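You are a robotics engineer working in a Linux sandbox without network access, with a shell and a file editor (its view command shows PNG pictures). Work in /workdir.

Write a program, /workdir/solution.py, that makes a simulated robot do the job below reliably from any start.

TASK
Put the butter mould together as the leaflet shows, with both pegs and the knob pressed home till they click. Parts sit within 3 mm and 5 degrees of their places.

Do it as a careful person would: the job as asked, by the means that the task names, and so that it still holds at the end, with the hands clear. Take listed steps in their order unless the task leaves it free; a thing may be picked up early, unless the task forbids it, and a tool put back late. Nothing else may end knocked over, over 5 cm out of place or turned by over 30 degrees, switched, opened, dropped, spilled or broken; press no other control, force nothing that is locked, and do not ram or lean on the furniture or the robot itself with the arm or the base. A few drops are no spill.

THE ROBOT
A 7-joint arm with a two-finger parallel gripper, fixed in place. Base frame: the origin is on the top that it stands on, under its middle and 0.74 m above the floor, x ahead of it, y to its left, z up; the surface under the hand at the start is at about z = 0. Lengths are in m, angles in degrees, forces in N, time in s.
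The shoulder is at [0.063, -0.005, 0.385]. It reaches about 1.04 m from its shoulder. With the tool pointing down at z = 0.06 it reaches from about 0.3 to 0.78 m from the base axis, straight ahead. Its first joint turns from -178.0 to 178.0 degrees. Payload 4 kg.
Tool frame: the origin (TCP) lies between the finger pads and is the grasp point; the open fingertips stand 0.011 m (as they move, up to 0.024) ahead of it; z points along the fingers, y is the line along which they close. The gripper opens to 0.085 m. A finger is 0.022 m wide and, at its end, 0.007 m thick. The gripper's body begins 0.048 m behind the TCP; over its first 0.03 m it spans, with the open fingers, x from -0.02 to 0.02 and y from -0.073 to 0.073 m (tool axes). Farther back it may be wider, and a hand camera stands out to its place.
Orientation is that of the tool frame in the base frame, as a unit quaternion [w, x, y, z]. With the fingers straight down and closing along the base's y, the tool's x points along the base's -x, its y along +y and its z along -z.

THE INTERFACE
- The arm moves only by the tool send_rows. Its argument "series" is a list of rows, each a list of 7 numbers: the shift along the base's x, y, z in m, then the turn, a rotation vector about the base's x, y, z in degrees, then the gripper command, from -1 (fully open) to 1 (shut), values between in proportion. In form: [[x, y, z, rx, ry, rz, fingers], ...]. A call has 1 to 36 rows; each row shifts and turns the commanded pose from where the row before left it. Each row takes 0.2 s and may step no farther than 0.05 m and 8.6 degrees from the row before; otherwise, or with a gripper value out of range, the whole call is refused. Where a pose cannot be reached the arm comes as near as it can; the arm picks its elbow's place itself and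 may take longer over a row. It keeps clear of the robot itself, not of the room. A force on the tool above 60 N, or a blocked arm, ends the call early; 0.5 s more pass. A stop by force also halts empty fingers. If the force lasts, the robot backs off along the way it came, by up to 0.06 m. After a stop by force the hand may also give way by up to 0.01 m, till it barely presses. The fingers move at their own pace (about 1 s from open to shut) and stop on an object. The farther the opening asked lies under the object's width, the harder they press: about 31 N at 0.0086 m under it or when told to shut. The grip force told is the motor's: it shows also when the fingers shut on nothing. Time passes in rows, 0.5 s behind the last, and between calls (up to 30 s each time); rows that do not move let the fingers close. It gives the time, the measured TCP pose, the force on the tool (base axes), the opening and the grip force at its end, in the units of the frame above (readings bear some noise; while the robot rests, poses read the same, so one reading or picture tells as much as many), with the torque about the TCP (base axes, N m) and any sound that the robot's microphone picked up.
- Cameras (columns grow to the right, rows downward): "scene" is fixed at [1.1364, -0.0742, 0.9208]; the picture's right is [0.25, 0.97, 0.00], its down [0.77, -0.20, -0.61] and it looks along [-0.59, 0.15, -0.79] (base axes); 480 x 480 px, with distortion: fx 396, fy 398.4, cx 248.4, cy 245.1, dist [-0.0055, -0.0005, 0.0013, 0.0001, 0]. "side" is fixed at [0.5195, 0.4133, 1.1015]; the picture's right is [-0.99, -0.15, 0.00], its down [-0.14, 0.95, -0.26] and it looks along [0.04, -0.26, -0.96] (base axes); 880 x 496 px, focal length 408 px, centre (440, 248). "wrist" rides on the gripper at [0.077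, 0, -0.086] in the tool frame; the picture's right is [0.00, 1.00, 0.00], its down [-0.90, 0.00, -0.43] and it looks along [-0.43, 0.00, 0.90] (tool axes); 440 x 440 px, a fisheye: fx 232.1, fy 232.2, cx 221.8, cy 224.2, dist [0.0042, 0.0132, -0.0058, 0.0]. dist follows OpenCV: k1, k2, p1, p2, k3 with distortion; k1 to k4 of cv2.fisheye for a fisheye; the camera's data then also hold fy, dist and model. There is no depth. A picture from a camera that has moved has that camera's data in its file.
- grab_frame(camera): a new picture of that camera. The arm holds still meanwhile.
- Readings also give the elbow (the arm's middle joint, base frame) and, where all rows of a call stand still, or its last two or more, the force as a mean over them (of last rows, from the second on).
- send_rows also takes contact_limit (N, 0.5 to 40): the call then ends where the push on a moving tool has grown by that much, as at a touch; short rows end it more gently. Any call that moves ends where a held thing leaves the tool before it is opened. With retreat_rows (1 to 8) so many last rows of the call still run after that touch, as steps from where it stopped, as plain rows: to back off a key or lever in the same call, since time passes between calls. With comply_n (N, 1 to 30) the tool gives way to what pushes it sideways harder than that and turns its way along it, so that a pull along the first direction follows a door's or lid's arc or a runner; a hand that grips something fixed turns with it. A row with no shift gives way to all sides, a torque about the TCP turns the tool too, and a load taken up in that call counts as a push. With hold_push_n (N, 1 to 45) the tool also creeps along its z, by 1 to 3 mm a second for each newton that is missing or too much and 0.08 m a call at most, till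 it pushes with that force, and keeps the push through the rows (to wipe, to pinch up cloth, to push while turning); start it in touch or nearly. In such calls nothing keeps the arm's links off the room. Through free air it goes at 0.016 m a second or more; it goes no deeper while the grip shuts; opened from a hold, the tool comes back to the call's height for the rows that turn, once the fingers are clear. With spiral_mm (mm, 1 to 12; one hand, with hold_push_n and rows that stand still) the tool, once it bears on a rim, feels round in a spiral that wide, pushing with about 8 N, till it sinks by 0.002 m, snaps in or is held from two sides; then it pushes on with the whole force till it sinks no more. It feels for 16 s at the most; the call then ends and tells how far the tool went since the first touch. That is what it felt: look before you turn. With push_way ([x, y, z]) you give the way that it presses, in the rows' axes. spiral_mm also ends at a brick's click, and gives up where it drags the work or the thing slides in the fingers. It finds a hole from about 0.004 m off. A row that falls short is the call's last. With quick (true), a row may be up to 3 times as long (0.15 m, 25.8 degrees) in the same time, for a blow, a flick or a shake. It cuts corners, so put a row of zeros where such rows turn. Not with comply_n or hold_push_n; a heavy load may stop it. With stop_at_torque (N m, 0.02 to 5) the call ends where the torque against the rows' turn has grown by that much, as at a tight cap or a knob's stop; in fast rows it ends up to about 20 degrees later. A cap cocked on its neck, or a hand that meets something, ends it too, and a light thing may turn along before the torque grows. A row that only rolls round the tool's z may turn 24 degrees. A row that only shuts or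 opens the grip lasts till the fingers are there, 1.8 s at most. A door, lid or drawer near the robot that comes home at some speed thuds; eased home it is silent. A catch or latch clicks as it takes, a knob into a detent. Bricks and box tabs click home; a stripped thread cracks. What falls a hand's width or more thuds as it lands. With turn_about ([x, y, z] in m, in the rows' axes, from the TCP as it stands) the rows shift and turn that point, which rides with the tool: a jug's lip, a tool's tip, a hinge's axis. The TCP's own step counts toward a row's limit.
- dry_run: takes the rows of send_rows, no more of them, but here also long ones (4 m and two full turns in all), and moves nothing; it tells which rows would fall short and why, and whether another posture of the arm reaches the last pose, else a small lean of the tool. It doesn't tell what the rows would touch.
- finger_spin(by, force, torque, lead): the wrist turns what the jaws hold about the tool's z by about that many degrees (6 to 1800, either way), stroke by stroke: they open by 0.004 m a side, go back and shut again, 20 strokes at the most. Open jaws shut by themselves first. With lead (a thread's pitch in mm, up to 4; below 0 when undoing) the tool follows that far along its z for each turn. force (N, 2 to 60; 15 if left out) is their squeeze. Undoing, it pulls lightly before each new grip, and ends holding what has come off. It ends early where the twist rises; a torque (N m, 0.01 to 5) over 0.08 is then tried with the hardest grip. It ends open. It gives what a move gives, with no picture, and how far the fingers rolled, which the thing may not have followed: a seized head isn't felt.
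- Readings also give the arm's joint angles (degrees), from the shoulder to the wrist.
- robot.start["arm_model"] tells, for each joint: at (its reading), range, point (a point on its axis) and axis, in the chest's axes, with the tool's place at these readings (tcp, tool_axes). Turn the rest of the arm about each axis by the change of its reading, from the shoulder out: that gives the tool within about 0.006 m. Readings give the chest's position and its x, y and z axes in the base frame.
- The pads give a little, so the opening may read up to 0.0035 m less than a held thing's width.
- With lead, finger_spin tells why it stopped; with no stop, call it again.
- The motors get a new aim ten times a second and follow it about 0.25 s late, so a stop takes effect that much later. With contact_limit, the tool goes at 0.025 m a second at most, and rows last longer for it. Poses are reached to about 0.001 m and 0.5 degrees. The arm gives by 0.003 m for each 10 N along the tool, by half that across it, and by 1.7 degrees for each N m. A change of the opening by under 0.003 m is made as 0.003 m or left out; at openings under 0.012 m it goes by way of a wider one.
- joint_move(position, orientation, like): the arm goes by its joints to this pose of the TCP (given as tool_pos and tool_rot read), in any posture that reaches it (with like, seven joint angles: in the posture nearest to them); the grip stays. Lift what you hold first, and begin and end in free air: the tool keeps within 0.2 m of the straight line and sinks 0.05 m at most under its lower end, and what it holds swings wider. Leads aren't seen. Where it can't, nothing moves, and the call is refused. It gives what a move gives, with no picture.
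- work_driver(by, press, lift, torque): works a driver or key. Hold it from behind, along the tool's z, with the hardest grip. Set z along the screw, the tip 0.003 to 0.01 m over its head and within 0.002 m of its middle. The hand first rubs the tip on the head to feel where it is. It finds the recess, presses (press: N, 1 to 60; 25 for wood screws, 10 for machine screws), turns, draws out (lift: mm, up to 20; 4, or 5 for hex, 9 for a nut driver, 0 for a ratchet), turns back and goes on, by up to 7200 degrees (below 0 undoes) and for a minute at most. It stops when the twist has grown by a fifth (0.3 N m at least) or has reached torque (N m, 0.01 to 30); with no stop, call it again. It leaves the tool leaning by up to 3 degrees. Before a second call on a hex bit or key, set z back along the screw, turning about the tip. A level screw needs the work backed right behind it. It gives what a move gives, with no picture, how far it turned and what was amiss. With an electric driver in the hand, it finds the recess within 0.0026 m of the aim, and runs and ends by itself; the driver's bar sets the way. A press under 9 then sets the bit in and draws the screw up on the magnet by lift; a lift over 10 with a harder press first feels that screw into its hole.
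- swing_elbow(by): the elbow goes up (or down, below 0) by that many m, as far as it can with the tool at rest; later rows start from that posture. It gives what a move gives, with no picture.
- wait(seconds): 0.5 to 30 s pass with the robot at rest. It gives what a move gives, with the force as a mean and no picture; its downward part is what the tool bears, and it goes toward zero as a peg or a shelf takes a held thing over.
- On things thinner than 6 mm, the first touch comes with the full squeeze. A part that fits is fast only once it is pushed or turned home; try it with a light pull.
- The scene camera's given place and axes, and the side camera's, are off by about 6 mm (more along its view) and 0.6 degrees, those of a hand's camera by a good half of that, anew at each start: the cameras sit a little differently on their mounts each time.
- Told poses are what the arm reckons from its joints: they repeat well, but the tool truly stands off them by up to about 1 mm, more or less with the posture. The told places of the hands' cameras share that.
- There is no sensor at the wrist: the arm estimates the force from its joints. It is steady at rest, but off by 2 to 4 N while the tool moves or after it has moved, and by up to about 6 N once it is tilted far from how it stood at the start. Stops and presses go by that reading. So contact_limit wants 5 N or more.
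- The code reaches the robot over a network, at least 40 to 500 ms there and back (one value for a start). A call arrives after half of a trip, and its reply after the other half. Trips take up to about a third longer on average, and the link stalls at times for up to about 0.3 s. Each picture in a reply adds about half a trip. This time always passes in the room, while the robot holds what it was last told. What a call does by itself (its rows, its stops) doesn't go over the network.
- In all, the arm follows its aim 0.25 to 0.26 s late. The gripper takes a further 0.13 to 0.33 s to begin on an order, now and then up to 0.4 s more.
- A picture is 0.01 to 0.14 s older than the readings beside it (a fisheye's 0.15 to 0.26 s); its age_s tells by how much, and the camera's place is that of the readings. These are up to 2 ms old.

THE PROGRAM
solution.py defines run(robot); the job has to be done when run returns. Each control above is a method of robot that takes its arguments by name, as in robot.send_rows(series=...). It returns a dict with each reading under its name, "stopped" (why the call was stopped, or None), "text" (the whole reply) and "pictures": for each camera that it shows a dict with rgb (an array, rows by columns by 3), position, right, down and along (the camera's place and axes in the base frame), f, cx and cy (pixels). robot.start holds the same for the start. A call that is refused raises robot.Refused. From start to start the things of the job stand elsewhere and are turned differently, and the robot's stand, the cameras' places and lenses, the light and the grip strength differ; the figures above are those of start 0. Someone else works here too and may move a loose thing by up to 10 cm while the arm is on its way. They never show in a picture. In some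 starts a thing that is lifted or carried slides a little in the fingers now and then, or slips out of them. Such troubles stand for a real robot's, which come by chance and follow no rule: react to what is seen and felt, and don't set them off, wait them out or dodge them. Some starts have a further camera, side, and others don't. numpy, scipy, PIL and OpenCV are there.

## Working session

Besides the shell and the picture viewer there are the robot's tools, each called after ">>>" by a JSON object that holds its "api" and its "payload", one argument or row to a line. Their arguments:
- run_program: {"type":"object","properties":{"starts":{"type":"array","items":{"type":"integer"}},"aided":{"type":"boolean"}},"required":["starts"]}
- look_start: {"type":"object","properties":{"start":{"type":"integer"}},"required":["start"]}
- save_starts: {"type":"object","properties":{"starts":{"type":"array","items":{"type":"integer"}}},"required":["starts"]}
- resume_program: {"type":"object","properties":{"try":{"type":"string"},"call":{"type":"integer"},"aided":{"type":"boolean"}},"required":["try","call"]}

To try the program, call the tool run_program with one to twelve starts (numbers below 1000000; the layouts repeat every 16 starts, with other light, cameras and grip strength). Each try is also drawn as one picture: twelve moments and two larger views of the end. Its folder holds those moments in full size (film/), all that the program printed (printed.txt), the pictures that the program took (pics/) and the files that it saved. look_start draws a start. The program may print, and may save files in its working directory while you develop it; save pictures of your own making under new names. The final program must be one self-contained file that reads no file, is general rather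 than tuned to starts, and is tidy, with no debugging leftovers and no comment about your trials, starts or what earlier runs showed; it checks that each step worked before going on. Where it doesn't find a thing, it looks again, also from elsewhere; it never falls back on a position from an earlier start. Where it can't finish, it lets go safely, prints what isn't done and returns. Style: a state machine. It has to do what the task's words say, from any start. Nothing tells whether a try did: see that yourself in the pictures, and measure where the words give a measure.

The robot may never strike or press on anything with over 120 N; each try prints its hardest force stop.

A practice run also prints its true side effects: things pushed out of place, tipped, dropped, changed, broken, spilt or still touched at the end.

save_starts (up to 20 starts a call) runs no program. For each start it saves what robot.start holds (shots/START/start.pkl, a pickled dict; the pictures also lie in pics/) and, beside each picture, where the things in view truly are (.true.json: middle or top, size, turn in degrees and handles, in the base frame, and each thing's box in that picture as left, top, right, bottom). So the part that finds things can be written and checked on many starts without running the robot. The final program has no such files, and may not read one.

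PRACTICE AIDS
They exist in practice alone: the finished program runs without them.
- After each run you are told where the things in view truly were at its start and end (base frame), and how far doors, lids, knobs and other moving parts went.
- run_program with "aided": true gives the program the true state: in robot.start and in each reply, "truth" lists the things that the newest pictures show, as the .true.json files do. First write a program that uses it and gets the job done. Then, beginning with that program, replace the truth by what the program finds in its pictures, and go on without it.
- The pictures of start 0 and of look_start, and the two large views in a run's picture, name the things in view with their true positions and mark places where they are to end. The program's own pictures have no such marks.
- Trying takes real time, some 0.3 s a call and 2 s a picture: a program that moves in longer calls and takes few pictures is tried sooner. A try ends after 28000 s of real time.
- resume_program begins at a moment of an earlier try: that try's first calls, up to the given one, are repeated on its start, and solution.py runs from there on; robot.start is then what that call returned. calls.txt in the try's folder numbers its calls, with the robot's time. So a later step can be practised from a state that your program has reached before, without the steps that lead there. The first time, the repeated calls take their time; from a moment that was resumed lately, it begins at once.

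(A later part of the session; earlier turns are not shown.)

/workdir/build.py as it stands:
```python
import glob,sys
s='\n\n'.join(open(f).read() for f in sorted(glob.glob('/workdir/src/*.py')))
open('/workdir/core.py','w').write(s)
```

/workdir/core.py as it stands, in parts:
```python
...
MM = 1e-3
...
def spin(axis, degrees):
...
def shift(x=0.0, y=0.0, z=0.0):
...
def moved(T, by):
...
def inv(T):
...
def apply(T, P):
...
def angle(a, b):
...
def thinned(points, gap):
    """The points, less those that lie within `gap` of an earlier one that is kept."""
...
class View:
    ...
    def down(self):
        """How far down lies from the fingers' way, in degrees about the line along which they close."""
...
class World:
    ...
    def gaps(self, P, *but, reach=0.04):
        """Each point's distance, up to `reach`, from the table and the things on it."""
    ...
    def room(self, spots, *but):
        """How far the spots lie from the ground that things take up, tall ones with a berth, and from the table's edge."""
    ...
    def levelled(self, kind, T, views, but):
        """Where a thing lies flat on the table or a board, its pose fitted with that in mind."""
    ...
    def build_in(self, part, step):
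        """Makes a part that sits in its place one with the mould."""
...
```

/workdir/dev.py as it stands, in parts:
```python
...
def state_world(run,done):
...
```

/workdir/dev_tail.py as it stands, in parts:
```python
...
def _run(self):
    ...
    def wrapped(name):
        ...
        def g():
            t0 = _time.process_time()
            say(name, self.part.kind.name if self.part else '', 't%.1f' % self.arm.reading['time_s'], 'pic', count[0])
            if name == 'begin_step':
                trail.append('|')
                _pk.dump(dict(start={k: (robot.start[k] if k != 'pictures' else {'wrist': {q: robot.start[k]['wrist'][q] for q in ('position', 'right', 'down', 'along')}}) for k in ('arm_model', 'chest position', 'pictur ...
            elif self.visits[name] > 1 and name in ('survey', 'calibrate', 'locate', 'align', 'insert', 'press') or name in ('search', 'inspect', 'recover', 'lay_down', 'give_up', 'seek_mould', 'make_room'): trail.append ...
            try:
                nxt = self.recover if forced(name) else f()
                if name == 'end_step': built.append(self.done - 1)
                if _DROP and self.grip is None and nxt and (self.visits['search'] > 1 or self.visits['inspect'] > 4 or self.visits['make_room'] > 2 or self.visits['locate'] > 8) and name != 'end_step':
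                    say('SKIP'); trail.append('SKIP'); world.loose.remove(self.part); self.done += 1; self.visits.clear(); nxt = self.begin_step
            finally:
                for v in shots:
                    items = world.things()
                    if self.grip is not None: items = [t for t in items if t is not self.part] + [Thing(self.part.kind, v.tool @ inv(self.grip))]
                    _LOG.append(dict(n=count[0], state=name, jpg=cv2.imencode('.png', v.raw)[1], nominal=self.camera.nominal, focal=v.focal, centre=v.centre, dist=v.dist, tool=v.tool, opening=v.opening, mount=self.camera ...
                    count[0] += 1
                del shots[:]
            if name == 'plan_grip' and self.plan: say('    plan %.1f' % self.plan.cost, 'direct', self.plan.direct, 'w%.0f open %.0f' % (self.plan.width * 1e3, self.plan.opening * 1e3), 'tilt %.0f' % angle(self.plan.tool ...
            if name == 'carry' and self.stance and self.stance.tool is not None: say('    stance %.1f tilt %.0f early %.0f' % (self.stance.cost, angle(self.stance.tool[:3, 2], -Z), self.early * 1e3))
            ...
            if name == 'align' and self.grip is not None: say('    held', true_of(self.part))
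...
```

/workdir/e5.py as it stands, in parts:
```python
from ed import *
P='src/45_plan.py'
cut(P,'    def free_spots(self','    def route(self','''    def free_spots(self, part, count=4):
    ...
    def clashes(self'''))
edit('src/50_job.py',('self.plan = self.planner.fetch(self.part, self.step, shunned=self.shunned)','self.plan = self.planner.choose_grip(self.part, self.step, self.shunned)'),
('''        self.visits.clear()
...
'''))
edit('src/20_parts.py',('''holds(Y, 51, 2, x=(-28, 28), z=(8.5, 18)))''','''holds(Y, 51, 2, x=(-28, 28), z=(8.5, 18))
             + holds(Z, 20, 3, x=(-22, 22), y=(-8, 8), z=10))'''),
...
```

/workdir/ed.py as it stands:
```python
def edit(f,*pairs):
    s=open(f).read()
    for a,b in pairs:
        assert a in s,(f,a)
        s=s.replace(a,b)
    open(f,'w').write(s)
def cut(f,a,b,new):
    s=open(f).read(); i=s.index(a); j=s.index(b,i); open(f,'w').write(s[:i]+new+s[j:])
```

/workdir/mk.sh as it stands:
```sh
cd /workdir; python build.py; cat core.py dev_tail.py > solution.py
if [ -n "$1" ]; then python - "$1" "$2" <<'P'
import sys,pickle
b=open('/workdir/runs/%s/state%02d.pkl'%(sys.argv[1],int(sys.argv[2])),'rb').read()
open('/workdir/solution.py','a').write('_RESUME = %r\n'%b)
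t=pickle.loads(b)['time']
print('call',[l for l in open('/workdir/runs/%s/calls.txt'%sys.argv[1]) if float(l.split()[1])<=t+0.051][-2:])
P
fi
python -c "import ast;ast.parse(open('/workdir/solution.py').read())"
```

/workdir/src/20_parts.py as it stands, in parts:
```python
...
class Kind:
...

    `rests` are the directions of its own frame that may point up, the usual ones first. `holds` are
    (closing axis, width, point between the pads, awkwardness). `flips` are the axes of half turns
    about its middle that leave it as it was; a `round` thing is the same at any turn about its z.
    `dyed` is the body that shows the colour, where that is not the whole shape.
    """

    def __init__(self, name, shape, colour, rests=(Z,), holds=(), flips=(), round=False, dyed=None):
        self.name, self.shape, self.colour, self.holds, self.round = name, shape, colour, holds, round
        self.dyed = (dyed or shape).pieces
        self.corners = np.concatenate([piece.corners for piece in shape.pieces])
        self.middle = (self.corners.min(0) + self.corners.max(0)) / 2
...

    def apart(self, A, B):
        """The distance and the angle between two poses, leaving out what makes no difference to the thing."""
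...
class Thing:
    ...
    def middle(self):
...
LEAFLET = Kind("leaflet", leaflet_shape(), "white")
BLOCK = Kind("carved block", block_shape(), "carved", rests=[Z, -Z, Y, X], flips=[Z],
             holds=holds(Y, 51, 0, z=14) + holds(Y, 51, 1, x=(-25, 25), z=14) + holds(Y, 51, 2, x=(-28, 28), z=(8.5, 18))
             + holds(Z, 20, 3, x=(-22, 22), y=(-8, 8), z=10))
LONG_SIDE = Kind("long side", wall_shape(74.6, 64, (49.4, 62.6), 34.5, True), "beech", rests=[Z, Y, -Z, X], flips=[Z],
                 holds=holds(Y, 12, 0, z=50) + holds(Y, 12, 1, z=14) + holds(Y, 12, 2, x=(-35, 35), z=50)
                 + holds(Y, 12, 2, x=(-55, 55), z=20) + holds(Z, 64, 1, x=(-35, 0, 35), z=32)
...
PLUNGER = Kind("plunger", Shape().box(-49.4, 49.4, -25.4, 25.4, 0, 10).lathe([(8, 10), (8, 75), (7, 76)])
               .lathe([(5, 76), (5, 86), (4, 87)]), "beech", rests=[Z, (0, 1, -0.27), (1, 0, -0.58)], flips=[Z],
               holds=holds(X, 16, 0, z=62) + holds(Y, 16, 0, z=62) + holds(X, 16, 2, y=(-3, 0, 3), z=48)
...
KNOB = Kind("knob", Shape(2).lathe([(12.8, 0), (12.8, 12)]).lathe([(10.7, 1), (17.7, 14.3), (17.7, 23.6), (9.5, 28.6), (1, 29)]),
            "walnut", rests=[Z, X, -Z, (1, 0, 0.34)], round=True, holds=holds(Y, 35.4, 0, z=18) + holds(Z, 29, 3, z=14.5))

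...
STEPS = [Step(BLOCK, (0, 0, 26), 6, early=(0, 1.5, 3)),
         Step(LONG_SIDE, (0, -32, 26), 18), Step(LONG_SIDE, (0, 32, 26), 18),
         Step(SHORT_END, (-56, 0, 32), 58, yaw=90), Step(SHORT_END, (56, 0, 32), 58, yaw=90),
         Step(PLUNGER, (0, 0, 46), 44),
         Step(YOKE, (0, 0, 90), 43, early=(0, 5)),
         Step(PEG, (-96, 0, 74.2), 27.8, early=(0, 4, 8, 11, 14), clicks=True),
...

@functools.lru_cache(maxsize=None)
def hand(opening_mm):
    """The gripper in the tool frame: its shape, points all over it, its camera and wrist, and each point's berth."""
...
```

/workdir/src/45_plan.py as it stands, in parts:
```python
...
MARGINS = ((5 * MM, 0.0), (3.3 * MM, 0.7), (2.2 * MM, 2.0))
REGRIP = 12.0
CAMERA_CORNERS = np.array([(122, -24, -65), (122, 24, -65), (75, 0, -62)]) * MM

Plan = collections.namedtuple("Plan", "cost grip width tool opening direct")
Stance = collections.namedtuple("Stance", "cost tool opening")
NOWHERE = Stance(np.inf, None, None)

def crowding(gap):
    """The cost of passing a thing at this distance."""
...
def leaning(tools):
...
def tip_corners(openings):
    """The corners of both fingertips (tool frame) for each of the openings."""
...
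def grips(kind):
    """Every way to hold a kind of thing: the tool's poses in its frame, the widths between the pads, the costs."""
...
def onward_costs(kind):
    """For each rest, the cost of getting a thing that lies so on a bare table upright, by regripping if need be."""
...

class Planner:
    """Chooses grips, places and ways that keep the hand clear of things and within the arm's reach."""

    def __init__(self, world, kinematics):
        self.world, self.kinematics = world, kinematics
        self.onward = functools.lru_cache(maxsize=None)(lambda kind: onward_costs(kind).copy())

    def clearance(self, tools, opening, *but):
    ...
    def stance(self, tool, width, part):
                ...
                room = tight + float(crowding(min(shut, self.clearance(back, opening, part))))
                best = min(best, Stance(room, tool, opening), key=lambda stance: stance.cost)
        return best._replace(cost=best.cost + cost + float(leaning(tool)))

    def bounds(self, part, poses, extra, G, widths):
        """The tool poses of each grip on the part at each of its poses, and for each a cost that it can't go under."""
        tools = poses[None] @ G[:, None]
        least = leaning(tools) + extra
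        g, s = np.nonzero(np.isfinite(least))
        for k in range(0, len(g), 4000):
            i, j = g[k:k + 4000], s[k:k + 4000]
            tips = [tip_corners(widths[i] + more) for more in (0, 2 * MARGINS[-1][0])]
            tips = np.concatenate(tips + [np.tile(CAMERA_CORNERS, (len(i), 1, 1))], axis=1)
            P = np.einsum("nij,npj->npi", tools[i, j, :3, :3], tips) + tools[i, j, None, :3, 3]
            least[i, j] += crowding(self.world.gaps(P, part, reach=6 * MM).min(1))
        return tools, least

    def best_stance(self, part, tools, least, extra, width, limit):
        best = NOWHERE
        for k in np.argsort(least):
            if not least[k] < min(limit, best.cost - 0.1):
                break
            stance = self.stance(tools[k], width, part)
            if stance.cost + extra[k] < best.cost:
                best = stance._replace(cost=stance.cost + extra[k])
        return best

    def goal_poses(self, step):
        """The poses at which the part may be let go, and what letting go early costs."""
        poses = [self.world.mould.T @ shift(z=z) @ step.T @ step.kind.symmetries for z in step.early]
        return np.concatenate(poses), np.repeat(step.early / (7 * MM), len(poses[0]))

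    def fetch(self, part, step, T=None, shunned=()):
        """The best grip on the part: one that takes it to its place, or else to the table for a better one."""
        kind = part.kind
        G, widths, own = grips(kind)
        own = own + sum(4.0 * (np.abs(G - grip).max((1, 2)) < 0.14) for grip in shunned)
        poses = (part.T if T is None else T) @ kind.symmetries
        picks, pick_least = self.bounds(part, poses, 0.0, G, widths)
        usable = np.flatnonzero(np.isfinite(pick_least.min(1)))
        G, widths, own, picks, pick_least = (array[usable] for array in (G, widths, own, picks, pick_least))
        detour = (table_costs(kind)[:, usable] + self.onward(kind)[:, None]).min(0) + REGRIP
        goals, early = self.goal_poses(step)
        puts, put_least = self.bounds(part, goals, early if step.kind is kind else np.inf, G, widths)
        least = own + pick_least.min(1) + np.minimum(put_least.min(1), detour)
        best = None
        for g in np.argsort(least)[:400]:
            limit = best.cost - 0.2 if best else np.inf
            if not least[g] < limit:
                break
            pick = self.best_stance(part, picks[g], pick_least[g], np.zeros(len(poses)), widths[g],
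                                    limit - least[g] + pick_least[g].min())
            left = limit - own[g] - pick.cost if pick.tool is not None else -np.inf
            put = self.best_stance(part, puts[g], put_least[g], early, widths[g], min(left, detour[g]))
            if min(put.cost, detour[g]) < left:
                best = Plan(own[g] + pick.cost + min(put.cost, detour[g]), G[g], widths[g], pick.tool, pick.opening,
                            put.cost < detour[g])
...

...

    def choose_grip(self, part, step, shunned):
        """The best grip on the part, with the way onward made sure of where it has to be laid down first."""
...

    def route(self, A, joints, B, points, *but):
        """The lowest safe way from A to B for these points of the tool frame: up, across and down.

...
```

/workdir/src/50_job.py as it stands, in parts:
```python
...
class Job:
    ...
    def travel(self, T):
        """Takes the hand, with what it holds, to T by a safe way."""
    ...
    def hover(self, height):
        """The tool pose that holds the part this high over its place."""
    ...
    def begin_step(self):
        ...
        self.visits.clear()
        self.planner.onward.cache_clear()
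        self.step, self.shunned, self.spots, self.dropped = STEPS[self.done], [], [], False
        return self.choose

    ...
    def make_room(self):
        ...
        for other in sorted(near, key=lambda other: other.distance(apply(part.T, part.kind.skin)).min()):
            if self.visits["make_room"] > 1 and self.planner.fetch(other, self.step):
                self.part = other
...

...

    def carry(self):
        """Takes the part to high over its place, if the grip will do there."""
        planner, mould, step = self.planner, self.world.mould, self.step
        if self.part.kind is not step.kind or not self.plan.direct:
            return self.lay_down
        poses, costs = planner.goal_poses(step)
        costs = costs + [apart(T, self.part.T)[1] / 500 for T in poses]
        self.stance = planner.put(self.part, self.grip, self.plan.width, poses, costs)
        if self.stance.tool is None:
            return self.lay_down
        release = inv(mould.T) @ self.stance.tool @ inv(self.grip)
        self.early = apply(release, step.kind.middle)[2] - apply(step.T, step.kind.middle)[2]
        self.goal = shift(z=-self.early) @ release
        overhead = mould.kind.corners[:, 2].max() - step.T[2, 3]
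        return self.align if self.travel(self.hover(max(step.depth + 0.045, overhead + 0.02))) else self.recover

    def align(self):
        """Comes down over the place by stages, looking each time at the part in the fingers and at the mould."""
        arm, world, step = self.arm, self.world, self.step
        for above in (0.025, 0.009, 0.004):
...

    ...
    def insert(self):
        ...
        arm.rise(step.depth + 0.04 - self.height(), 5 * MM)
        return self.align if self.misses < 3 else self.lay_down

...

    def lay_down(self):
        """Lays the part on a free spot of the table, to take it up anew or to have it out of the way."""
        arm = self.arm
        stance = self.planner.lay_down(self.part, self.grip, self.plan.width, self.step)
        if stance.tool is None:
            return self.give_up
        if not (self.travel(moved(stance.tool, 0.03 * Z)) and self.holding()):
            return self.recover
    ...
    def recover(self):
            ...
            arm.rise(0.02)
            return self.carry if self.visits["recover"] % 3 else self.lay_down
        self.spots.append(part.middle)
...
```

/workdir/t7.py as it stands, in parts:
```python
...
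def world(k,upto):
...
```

```bash
cd /workdir && cat > e6.py <<'E'
from ed import *
P='src/45_plan.py'
cut(P,'@functools.lru_cache(maxsize=None)\ndef table_costs','class Planner:','''class Targets:
    """Poses at which a part may be let go, each with what it costs from there on; the first `final` are its place."""

    def __init__(self, planner, part, poses, costs, final):
        self.planner, self.part, self.poses, self.costs, self.final = planner, part, poses, costs, final
        self.rows, self.stances = {}, {}

    def least(self, chosen):
        """For each of these grips, a cost that letting go can't go under."""
        G, widths, _ = grips(self.part.kind)
        new = [g for g in chosen if g not in self.rows]
        for k in range(0, len(new), 200):
            some = new[k:k + 200]
            self.rows.update(zip(some, self.planner.bounds(self.part, self.poses, self.costs, G[some], widths[some])))
        return np.array([self.rows[g].min() for g in chosen])

    def best(self, g):
        if g not in self.stances:
            G, widths, _ = grips(self.part.kind)
            self.stances[g] = self.planner.best_stance(self.part, self.poses @ G[g], self.rows[g], self.costs, widths[g])
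        return self.stances[g]


''')
cut(P,'    def bounds(self','    def route(self','''    def bounds(self, part, poses, extra, G, widths):
        """For each grip on the part at each of its poses, a cost that it can't go under."""
        tools = poses[None] @ G[:, None]
        least = leaning(tools) + extra
        g, s = np.nonzero(np.isfinite(least))
        for k in range(0, len(g), 4000):
            i, j = g[k:k + 4000], s[k:k + 4000]
            tips = [tip_corners(widths[i] + more) for more in (0, 2 * MARGINS[-1][0])]
            tips = np.concatenate(tips + [np.tile(CAMERA_CORNERS, (len(i), 1, 1))], axis=1)
            P = tips @ tools[i, j, :3, :3].transpose(0, 2, 1) + tools[i, j, None, :3, 3]
            least[i, j] += crowding(self.world.gaps(P, part, reach=6 * MM).min(1))
        return least

    def best_stance(self, part, tools, least, extra, width, limit=np.inf):
        best = NOWHERE
        for k in np.argsort(least):
            if not least[k] < min(limit, best.cost - 0.1):
                break
            stance = self.stance(tools[k], width, part)
            if stance.cost + extra[k] < best.cost:
                best = stance._replace(cost=stance.cost + extra[k], target=k)
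        return best

    def fetch(self, part, T, targets, shunned=(), limit=np.inf, slack=0.2):
        """The best grip for taking the part from pose T to one of the targets."""
        G, widths, own = grips(part.kind)
        own = own + sum(4.0 * (np.abs(G - grip).max((1, 2)) < 0.14) for grip in shunned)
        poses = T @ part.kind.symmetries
        picks = self.bounds(part, poses, 0.0, G, widths)
        least = own + picks.min(1)
        usable = np.flatnonzero(least < limit)
        least[usable] += targets.least(usable)
        best = None
        for g in usable[np.argsort(least[usable])][:800]:
            if not least[g] < limit:
                break
            rest = own[g] + targets.best(g).cost
            pick = self.best_stance(part, poses @ G[g], picks[g], np.zeros(len(poses)), widths[g], limit - rest)
            if rest + pick.cost < limit:
                best = Plan(rest + pick.cost, G[g], widths[g], pick.tool, pick.opening, targets)
                limit = best.cost - slack
        return best

    def resting_poses(self, part):
        """Ways to lay the part on a few spots of the table that have room for it and for the hand."""
        kind, poses = part.kind, []
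        spots = np.array(list(itertools.product(np.arange(0.0, 0.7, 0.02), np.arange(-0.35, 0.6, 0.02))))
        radius = np.linalg.norm(spots - self.kinematics.shoulder[:2], axis=1)
        merit = np.minimum(self.world.room(spots, part), 0.11) - 0.4 * np.abs(radius - 0.47)
        for spot in thinned(spots[np.argsort(-merit)], 0.1)[:3]:
            for rest, yaw in itertools.product(kind.rests[:kind.steady], range(0, 360, 30)):
                T = shift(*spot) @ spin(Z, yaw) @ rest
                if (self.world.room(apply(T, kind.corners)[:, :2], part).min() > 0.012
                        and all(np.any(np.array(kind.apart(T, other)) > (MM, 1)) for other in poses)):
                    poses.append(T)
        return poses

    def ways(self, part, step):
        """Ever more targets for the part: its place, then poses on the table that are one, two or more regrips from that."""
        kind, goal, early = part.kind, [], []
        if kind is step.kind:
            goal, early = [self.world.mould.T @ shift(z=z) @ step.T for z in step.early], list(step.early / (7 * MM))

        def targets(poses, costs):
            return Targets(self, part, np.concatenate([T @ kind.symmetries for T in goal + poses]),
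                           np.repeat(early + costs, len(kind.symmetries)), len(goal) * len(kind.symmetries))

        if goal:
            last = targets([], [])
            yield last
        poses = self.resting_poses(part)
        costs = np.full(len(poses), np.inf)
        for regrips in (1, 2, 3) if goal else ():
            for k in np.flatnonzero(np.isinf(costs)):
                plan = self.fetch(part, poses[k], last, limit=26 * regrips, slack=2.0)
                costs[k] = plan.cost + REGRIP if plan else np.inf
            good = np.flatnonzero(np.isfinite(costs))
            last = targets([poses[k] for k in good], list(costs[good]))
            yield last
        if poses:
            yield targets(poses, list(np.minimum(costs, 200)))

    def choose_grip(self, part, step, shunned=()):
        """The best grip on the part: one that takes it to its place, or else to the table for a better one."""
        best = None
        for regrips, targets in enumerate(self.ways(part, step)):
            best = self.fetch(part, part.T, targets, shunned, best.cost if best else np.inf) or best
            if best and best.cost < 24 * (regrips + 1):
                break
        return best

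    def put(self, part, grip, width, targets):
        """The best stance for letting go of the held part at one of the targets, turning it no more than need be."""
        costs = targets.costs + [apart(T, part.T)[1] / 500 for T in targets.poses]
        least = self.bounds(part, targets.poses, costs, grip[None], np.array([width]))[0]
        return self.best_stance(part, targets.poses @ grip, least, costs, width)

''')
edit(P,('''        self.onward = functools.lru_cache(maxsize=None)(lambda kind: onward_costs(kind).copy())
''',''),('"cost grip width tool opening direct"','"cost grip width tool opening targets"'),
('''"cost tool opening")
NOWHERE = Stance(np.inf, None, None)''','''"cost tool opening target")
NOWHERE = Stance(np.inf, None, None, None)'''),('Stance(room, tool, opening)','Stance(room, tool, opening, None)'))
F='src/20_parts.py'
edit(F,('''    `rests` are the directions of its own frame that may point up, the usual ones first. `holds` are
    (closing axis, width, point between the pads, awkwardness). `flips` are the axes of half turns
    about its middle that leave it as it was; a `round` thing is the same at any turn about its z.
''','''    `rests` are the directions of its own frame that may point up, the usual ones first; it may be laid down on the
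    first `steady` of them. `holds` are (closing axis, width, point between the pads, awkwardness). `flips` are the
    axes of half turns about its middle that leave it as it was; a `round` thing is the same at any turn about its z.
'''),
('rests=(Z,), holds=(), flips','rests=(Z,), steady=1, holds=(), flips'),
('''        self.dyed = (dyed or shape).pieces
''','''        self.steady, self.dyed = steady, (dyed or shape).pieces
'''),
('rests=[Z, -Z, Y, X], flips','rests=[Z, -Z, X, Y], steady=3, flips'),
('rests=[Z, Y, -Z, X], flips=[Z],\n                 holds=','rests=[Z, Y, X, -Z], steady=3,\n                 flips=[Z], holds='),
('''(1, 0, -0.58)], flips''','''(1, 0, -0.58)], steady=2, flips'''),
('(1, 0, 0.34)], round=True, holds','(1, 0, 0.34)], steady=2, round=True,\n            holds'))
J='src/50_job.py'
edit(J,('''        self.planner.onward.cache_clear()
''',''),('self.planner.fetch(other, self.step)','self.planner.choose_grip(other, self.step)'))
cut(J,'    def carry(self):','    def align(self):','''    def carry(self):
        """Takes the part to high over its place if the grip will do there, and else turns to laying it down."""
        mould, step, targets = self.world.mould, self.step, self.plan.targets
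        ways = self.planner.ways(self.part, step)
        for targets in itertools.chain([targets] * (len(targets.poses) > targets.final), ways):
            self.stance = self.planner.put(self.part, self.grip, self.plan.width, targets)
            if self.stance.tool is not None:
                break
        else:
            return self.give_up
        if self.stance.target >= targets.final:
            return self.lay_down
        release = inv(targets.mould) @ self.stance.tool @ inv(self.grip)
        self.early = apply(release, step.kind.middle)[2] - apply(step.T, step.kind.middle)[2]
        self.goal = shift(z=-self.early) @ release
        overhead = mould.kind.corners[:, 2].max() - step.T[2, 3]
        return self.align if self.travel(self.hover(max(step.depth + 0.045, overhead + 0.02))) else self.recover

''')
edit(P,('''        self.rows, self.stances = {}, {}
''','''        self.mould, self.rows, self.stances = planner.world.mould.T, {}, {}
'''),
('''    def ways(self, part, step):''','''    def aside(self, part):
        """Targets for having the part out of the way, or for taking it up anew, upright if it can be."""
        poses = self.resting_poses(part)
        costs = np.repeat([angle(T[:3, 2], Z) / 10 for T in poses], len(part.kind.symmetries))
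        return Targets(self, part, np.array([T @ part.kind.symmetries for T in poses]).reshape(-1, 4, 4), costs, 0)

    def ways(self, part, step):'''))
cut(P,'''        kind, goal, early = part.kind, [], []''','    def choose_grip','''        kind = part.kind
        goal, early = [self.world.mould.T @ shift(z=z) @ step.T for z in step.early], list(step.early / (7 * MM))

        def targets(poses, costs):
            return Targets(self, part, np.concatenate([T @ kind.symmetries for T in goal + poses]),
                           np.repeat(early + costs, len(kind.symmetries)), len(goal) * len(kind.symmetries))

        if kind is step.kind:
            last = targets([], [])
            yield last
            poses = self.resting_poses(part)
            costs = np.full(len(poses), np.inf)
            for regrips in (1, 2, 3):
                for k in np.flatnonzero(np.isinf(costs)):
                    plan = self.fetch(part, poses[k], last, limit=26 * regrips, slack=2.0)
                    costs[k] = plan.cost + REGRIP if plan else np.inf
                good = np.flatnonzero(np.isfinite(costs))
                last = targets([poses[k] for k in good], list(costs[good]))
                yield last
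        yield self.aside(part)

''')
edit(P,('''            best = self.fetch(part, part.T, targets, shunned, best.cost if best else np.inf) or best
''','''            if targets.final or not best:
                best = self.fetch(part, part.T, targets, shunned, best.cost if best else np.inf) or best
'''),('np.array([self.rows[g].min() for g in chosen])','np.array([self.rows[g].min(initial=np.inf) for g in chosen])'))
cut(J,'    def lay_down(self):','''        if not (self.travel(moved(stance.tool, 0.03''','''    def put_aside(self):
        """Chooses where to lay a part that won't go into its place as it is held."""
        self.stance = self.planner.put(self.part, self.grip, self.plan.width, self.planner.aside(self.part))
        return self.carry if self.stance.tool is None else self.lay_down

    def lay_down(self):
        """Lays the part on a free spot of the table, to take it up anew or to have it out of the way."""
        arm, stance = self.arm, self.stance
''')
edit(J,('return self.align if self.misses < 3 else self.lay_down','return self.align if self.misses % 3 else self.put_aside'),
('% 3 else self.lay_down','% 3 else self.put_aside'),
('stance = self.planner.lay_down(self.part, self.grip, self.plan.width, self.step)','stance = self.planner.put(self.part, self.grip, self.plan.width, self.planner.aside(self.part))'))
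edit('dev_tail.py',("'direct', self.plan.direct,","'direct', len(self.plan.targets.poses) == self.plan.targets.final,"),("'lay_down', 'give_up',","'lay_down', 'put_aside', 'give_up',"))
E
python e6.py; sh mk.sh; cat > p2.py <<'E'
from dev import *
import time,sys
def chain(W,P,part,st):
    out=[]
    for k in range(5):
        t0=time.time(); pl=P.choose_grip(part,st)
        if not pl: out.append('NONE %.0fs'%(time.time()-t0)); break
        s=P.put(part,pl.grip,pl.width,pl.targets)
        out.append('[%.1f w%.0f %.0f>%.0f %.0fs]'%(pl.cost,pl.width*1e3,angle(pl.tool[:3,2],-Z),angle(s.tool[:3,2],-Z),time.time()-t0))
        if s.target<pl.targets.final: out.append('done'); break
        part.T=s.tool@inv(pl.grip); out.append('%s up%s'%(part.middle[:2],part.T[2,:3].round(0).astype(int)))
    print('  ',*out,flush=True)
run,top=sys.argv[1],int(sys.argv[2])
for done,rest in ((7,None),(0,1),(0,3),(1,1),(2,1),(2,3),(3,1),(4,1),(4,3),(5,1),(5,2),(6,1),(7,2),(9,2),(10,2),(10,3)):
    W,K=state_world(run,min(done,top)); [W.build_in([p for p in W.loose if p.kind is s.kind][0],s) for s in STEPS[top:done]]; P=Planner(W,K); st=STEPS[done]
    part=min([p for p in W.loose if p.kind is st.kind],key=lambda p:np.linalg.norm(p.middle[:2]))
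    part.T=W.levelled(part.kind,part.T,[],[part]) if rest is None else shift(*map(float,sys.argv[3:5]))@spin(Z,20)@st.kind.rests[rest]; print(st.kind.name,rest,end=''); chain(W,P,part,st)
E
export OMP_NUM_THREADS=1 OPENBLAS_NUM_THREADS=1; timeout 560 python p2.py 017_start47 0 .45 -.08 > v/p2b.txt 2>&1 & timeout 560 python p2.py 017_start33 7 .45 -.06; wait; cat v/p2b.txt
```

```text
peg None   [31.3 w8 15>0 24s] [ 0.52 -0.11] up[-1  0  0] [13.3 w18 38>52 2s] done
carved block 1   [56.4 w51 0>0 13s] [ 0.52 -0.11] up[ 0  0 -1] [41.3 w51 30>60 4s] [ 0.44 -0.05] up[-1  0  0] [16.3 w51 60>30 2s] done
carved block 3   [54.6 w20 30>60 13s] [ 0.52 -0.11] up[1 0 0] [26.7 w51 0>0 6s] [ 0.44 -0.05] up[-1  0  0] [12.1 w51 60>30 1s] done
long side 1   [52.6 w64 0>0 12s] [ 0.44 -0.05] up[ 0 -1  0] [37.5 w64 37>52 4s] [ 0.44 -0.05] up[1 0 0] [10.4 w12 45>45 1s] done
long side 1   [53.8 w64 0>0 10s] [ 0.44 -0.05] up[ 0 -1  0] [38.7 w64 37>52 4s] [ 0.44 -0.05] up[1 0 0] [11.1 w12 45>45 1s] done
long side 3   [37.7 w12 30>60 5s] [0.14 0.41] up[-1  0  0] [11.1 w12 45>45 1s] done
short end 1   [68.5 w58 0>0 18s] [ 0.52 -0.11] up[0 1 0] [53.4 w58 45>45 14s] [0.14 0.41] up[-1  0  0] [26.0 w12 52>38 7s] [ 0.52 -0.11] up[0 0 1] [2.7 w12 0>0 1s] done
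short end 1   [68.5 w58 0>0 13s] [ 0.52 -0.11] up[0 1 0] [53.4 w58 45>45 10s] [0.14 0.41] up[-1  0  0] [26.0 w12 52>38 5s] [ 0.52 -0.11] up[0 0 1] [2.7 w12 0>0 1s] done
short end 3   [50.9 w12 30>60 11s] [0.14 0.41] up[-1  0  0] [24.1 w12 45>45 6s] [ 0.52 -0.11] up[0 0 1] [2.7 w12 0>0 1s] done
plunger 1   [40.6 w16 0>0 3s] [0.2  0.45] up[0 1 0] [27.3 w16 60>45 1s] [ 0.44 -0.05] up[0 0 1] [1.7 w16 0>0 0s] done
plunger 2   NONE 4s
yoke 1   NONE 1s
peg 2   [42.1 w8 38>52 22s] [ 0.52 -0.11] up[1 0 0] [13.3 w18 38>53 2s] done
collar 2   [14.4 w32 33>60 24s] done
knob 2   [33.2 w35 38>52 37s] [0.2  0.45] up[1 0 0] [9.8 w35 30>60 13s] done
knob 3   [7.0 w35 19>53 8s] done
/workdir/core.py:1460: RuntimeWarning: invalid value encountered in scalar subtract
  pick = self.best_stance(part, poses @ G[g], picks[g], np.zeros(len(poses)), widths[g], limit - rest)
peg None   [27.3 w18 2>0 21s] [0.54 0.03] up[-1  0  0] [13.0 w18 45>45 1s] done
carved block 1   [54.7 w51 0>0 16s] [0.54 0.03] up[ 0  0 -1] [39.6 w51 30>60 2s] [0.54 0.03] up[1 0 0] [13.9 w51 60>30 0s] done
carved block 3   [53.1 w20 38>52 13s] [0.54 0.03] up[1 0 0] [23.9 w51 52>38 10s] [0.54 0.03] up[0 0 1] [1.4 w51 0>0 0s] done
long side 1   [52.3 w64 0>0 11s] [ 0.48 -0.05] up[ 0 -1  0] [37.1 w64 45>45 3s] [0.54 0.03] up[1 0 0] [9.9 w12 60>30 0s] done
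long side 1   [50.4 w64 30>60 9s] [ 0.48 -0.21] up[-1  0  0] [24.8 w12 0>0 4s] [0.54 0.03] up[1 0 0] [10.0 w12 52>38 0s] done
long side 3   [32.6 w12 38>52 3s] [0.54 0.03] up[1 0 0] [9.9 w12 60>30 0s] done
short end 1   [52.2 w58 30>60 17s] [ 0.48 -0.05] up[-1  0  0] [25.6 w12 38>52 9s] [ 0.48 -0.21] up[0 0 1] [2.7 w12 0>0 1s] done
short end 1   [52.6 w58 30>60 16s] [0.54 0.03] up[-1  0  0] [26.5 w12 30>60 10s] [ 0.48 -0.21] up[0 0 1] [2.7 w12 0>0 1s] done
short end 3   [36.3 w12 45>45 4s] [0.54 0.03] up[1 0 0] [13.9 w12 60>30 1s] done
plunger 1   [27.4 w16 0>0 5s] [ 0.48 -0.21] up[0 1 0] [14.1 w16 60>45 0s] done
plunger 2   NONE 5s
yoke 1   NONE 1s
peg 2   [41.0 w8 38>52 14s] [ 0.48 -0.21] up[-1  0  0] [14.0 w18 30>60 1s] done
collar 2   [13.7 w32 30>60 25s] done
knob 2   [31.9 w35 38>52 23s] [ 0.48 -0.21] up[1 0 0] [8.6 w35 30>60 3s] done
knob 3   [5.8 w35 26>45 3s] done/workdir/core.py:1460: RuntimeWarning: invalid value encountered in scalar subtract
  pick = self.best_stance(part, poses @ G[g], picks[g], np.zeros(len(poses)), widths[g], limit - rest)
```

```bash
cd /workdir && python - <<'E'
from ed import *
edit('src/45_plan.py',('''            rest = own[g] + targets.best(g).cost
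            pick = self.best_stance(part, poses @ G[g], picks[g], np.zeros(len(poses)), widths[g], limit - rest)
            if rest + pick.cost < limit:
                best = Plan(rest + pick.cost, G[g], widths[g], pick.tool, pick.opening, targets)
                limit = best.cost - slack
''','''            rest = own[g] + targets.best(g).cost
            if rest < limit:
                pick = self.best_stance(part, poses @ G[g], picks[g], np.zeros(len(poses)), widths[g], limit - rest)
                if rest + pick.cost < limit:
                    best = Plan(rest + pick.cost, G[g], widths[g], pick.tool, pick.opening, targets)
                    limit = best.cost - slack
'''))
edit('src/20_parts.py',('(1, 0, -0.58)], steady=2','(1, 0, -0.58)], steady=3'))
E
sh mk.sh; echo "_DROP, _RATE, _TRAIL = range(11), 1.0, 150" >> solution.py; python -c "
import solution; print('ok')"; grep -n "\.direct\|onward\|astray" core.py dev_tail.py
```

```text
ok
```

```bash
cd /workdir && ls && wc -l src/*.py dev_tail.py && tail -5 solution.py && cat mk.sh
```

```text
build.py
core.py
dev.py
dev_tail.py
e1.py
e2.py
e3.py
e4.py
e5.py
e6.py
ed.py
exp1.py
explib.py
k1.py
k2.py
k3.py
k4.py
k5.py
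k6.py
k7.py
k8.py
lg.sh
m1.py
meas.py
meas2.py
meas3.py
mk.sh
mount0.pkl
ov.py
p1.py
p2.py
p3.py
p4.py
pics
r1.py
rt3.sh
runs
s1.py
s2.py
shots
solution.py
src
src_old1
src_old2
st1.py
start0
t1.py
t10.py
t11.py
t12.py
t13.py
t2.py
t3.py
t4.py
t5.py
t6.py
t7.py
t8.py
t9.py
tools.py
v
   261 src/10_geom.py
   191 src/20_parts.py
   377 src/30_vision.py
   104 src/32_relief.py
   241 src/35_world.py
   137 src/40_arm.py
   224 src/45_plan.py
   489 src/50_job.py
   141 dev_tail.py
  2165 total
_names = [n for n in Job.__dict__ if not n.startswith('_')]
_STATES = _names[_names.index('survey'):]
_DROP, _RATE = (), 1.0
_TRAIL = 45
_DROP, _RATE, _TRAIL = range(11), 1.0, 150
cd /workdir; python build.py; cat core.py dev_tail.py > solution.py
if [ -n "$1" ]; then python - "$1" "$2" <<'P'
import sys,pickle
b=open('/workdir/runs/%s/state%02d.pkl'%(sys.argv[1],int(sys.argv[2])),'rb').read()
open('/workdir/solution.py','a').write('_RESUME = %r\n'%b)
t=pickle.loads(b)['time']
print('call',[l for l in open('/workdir/runs/%s/calls.txt'%sys.argv[1]) if float(l.split()[1])<=t+0.051][-2:])
P
fi
python -c "import ast;ast.parse(open('/workdir/solution.py').read())"
```

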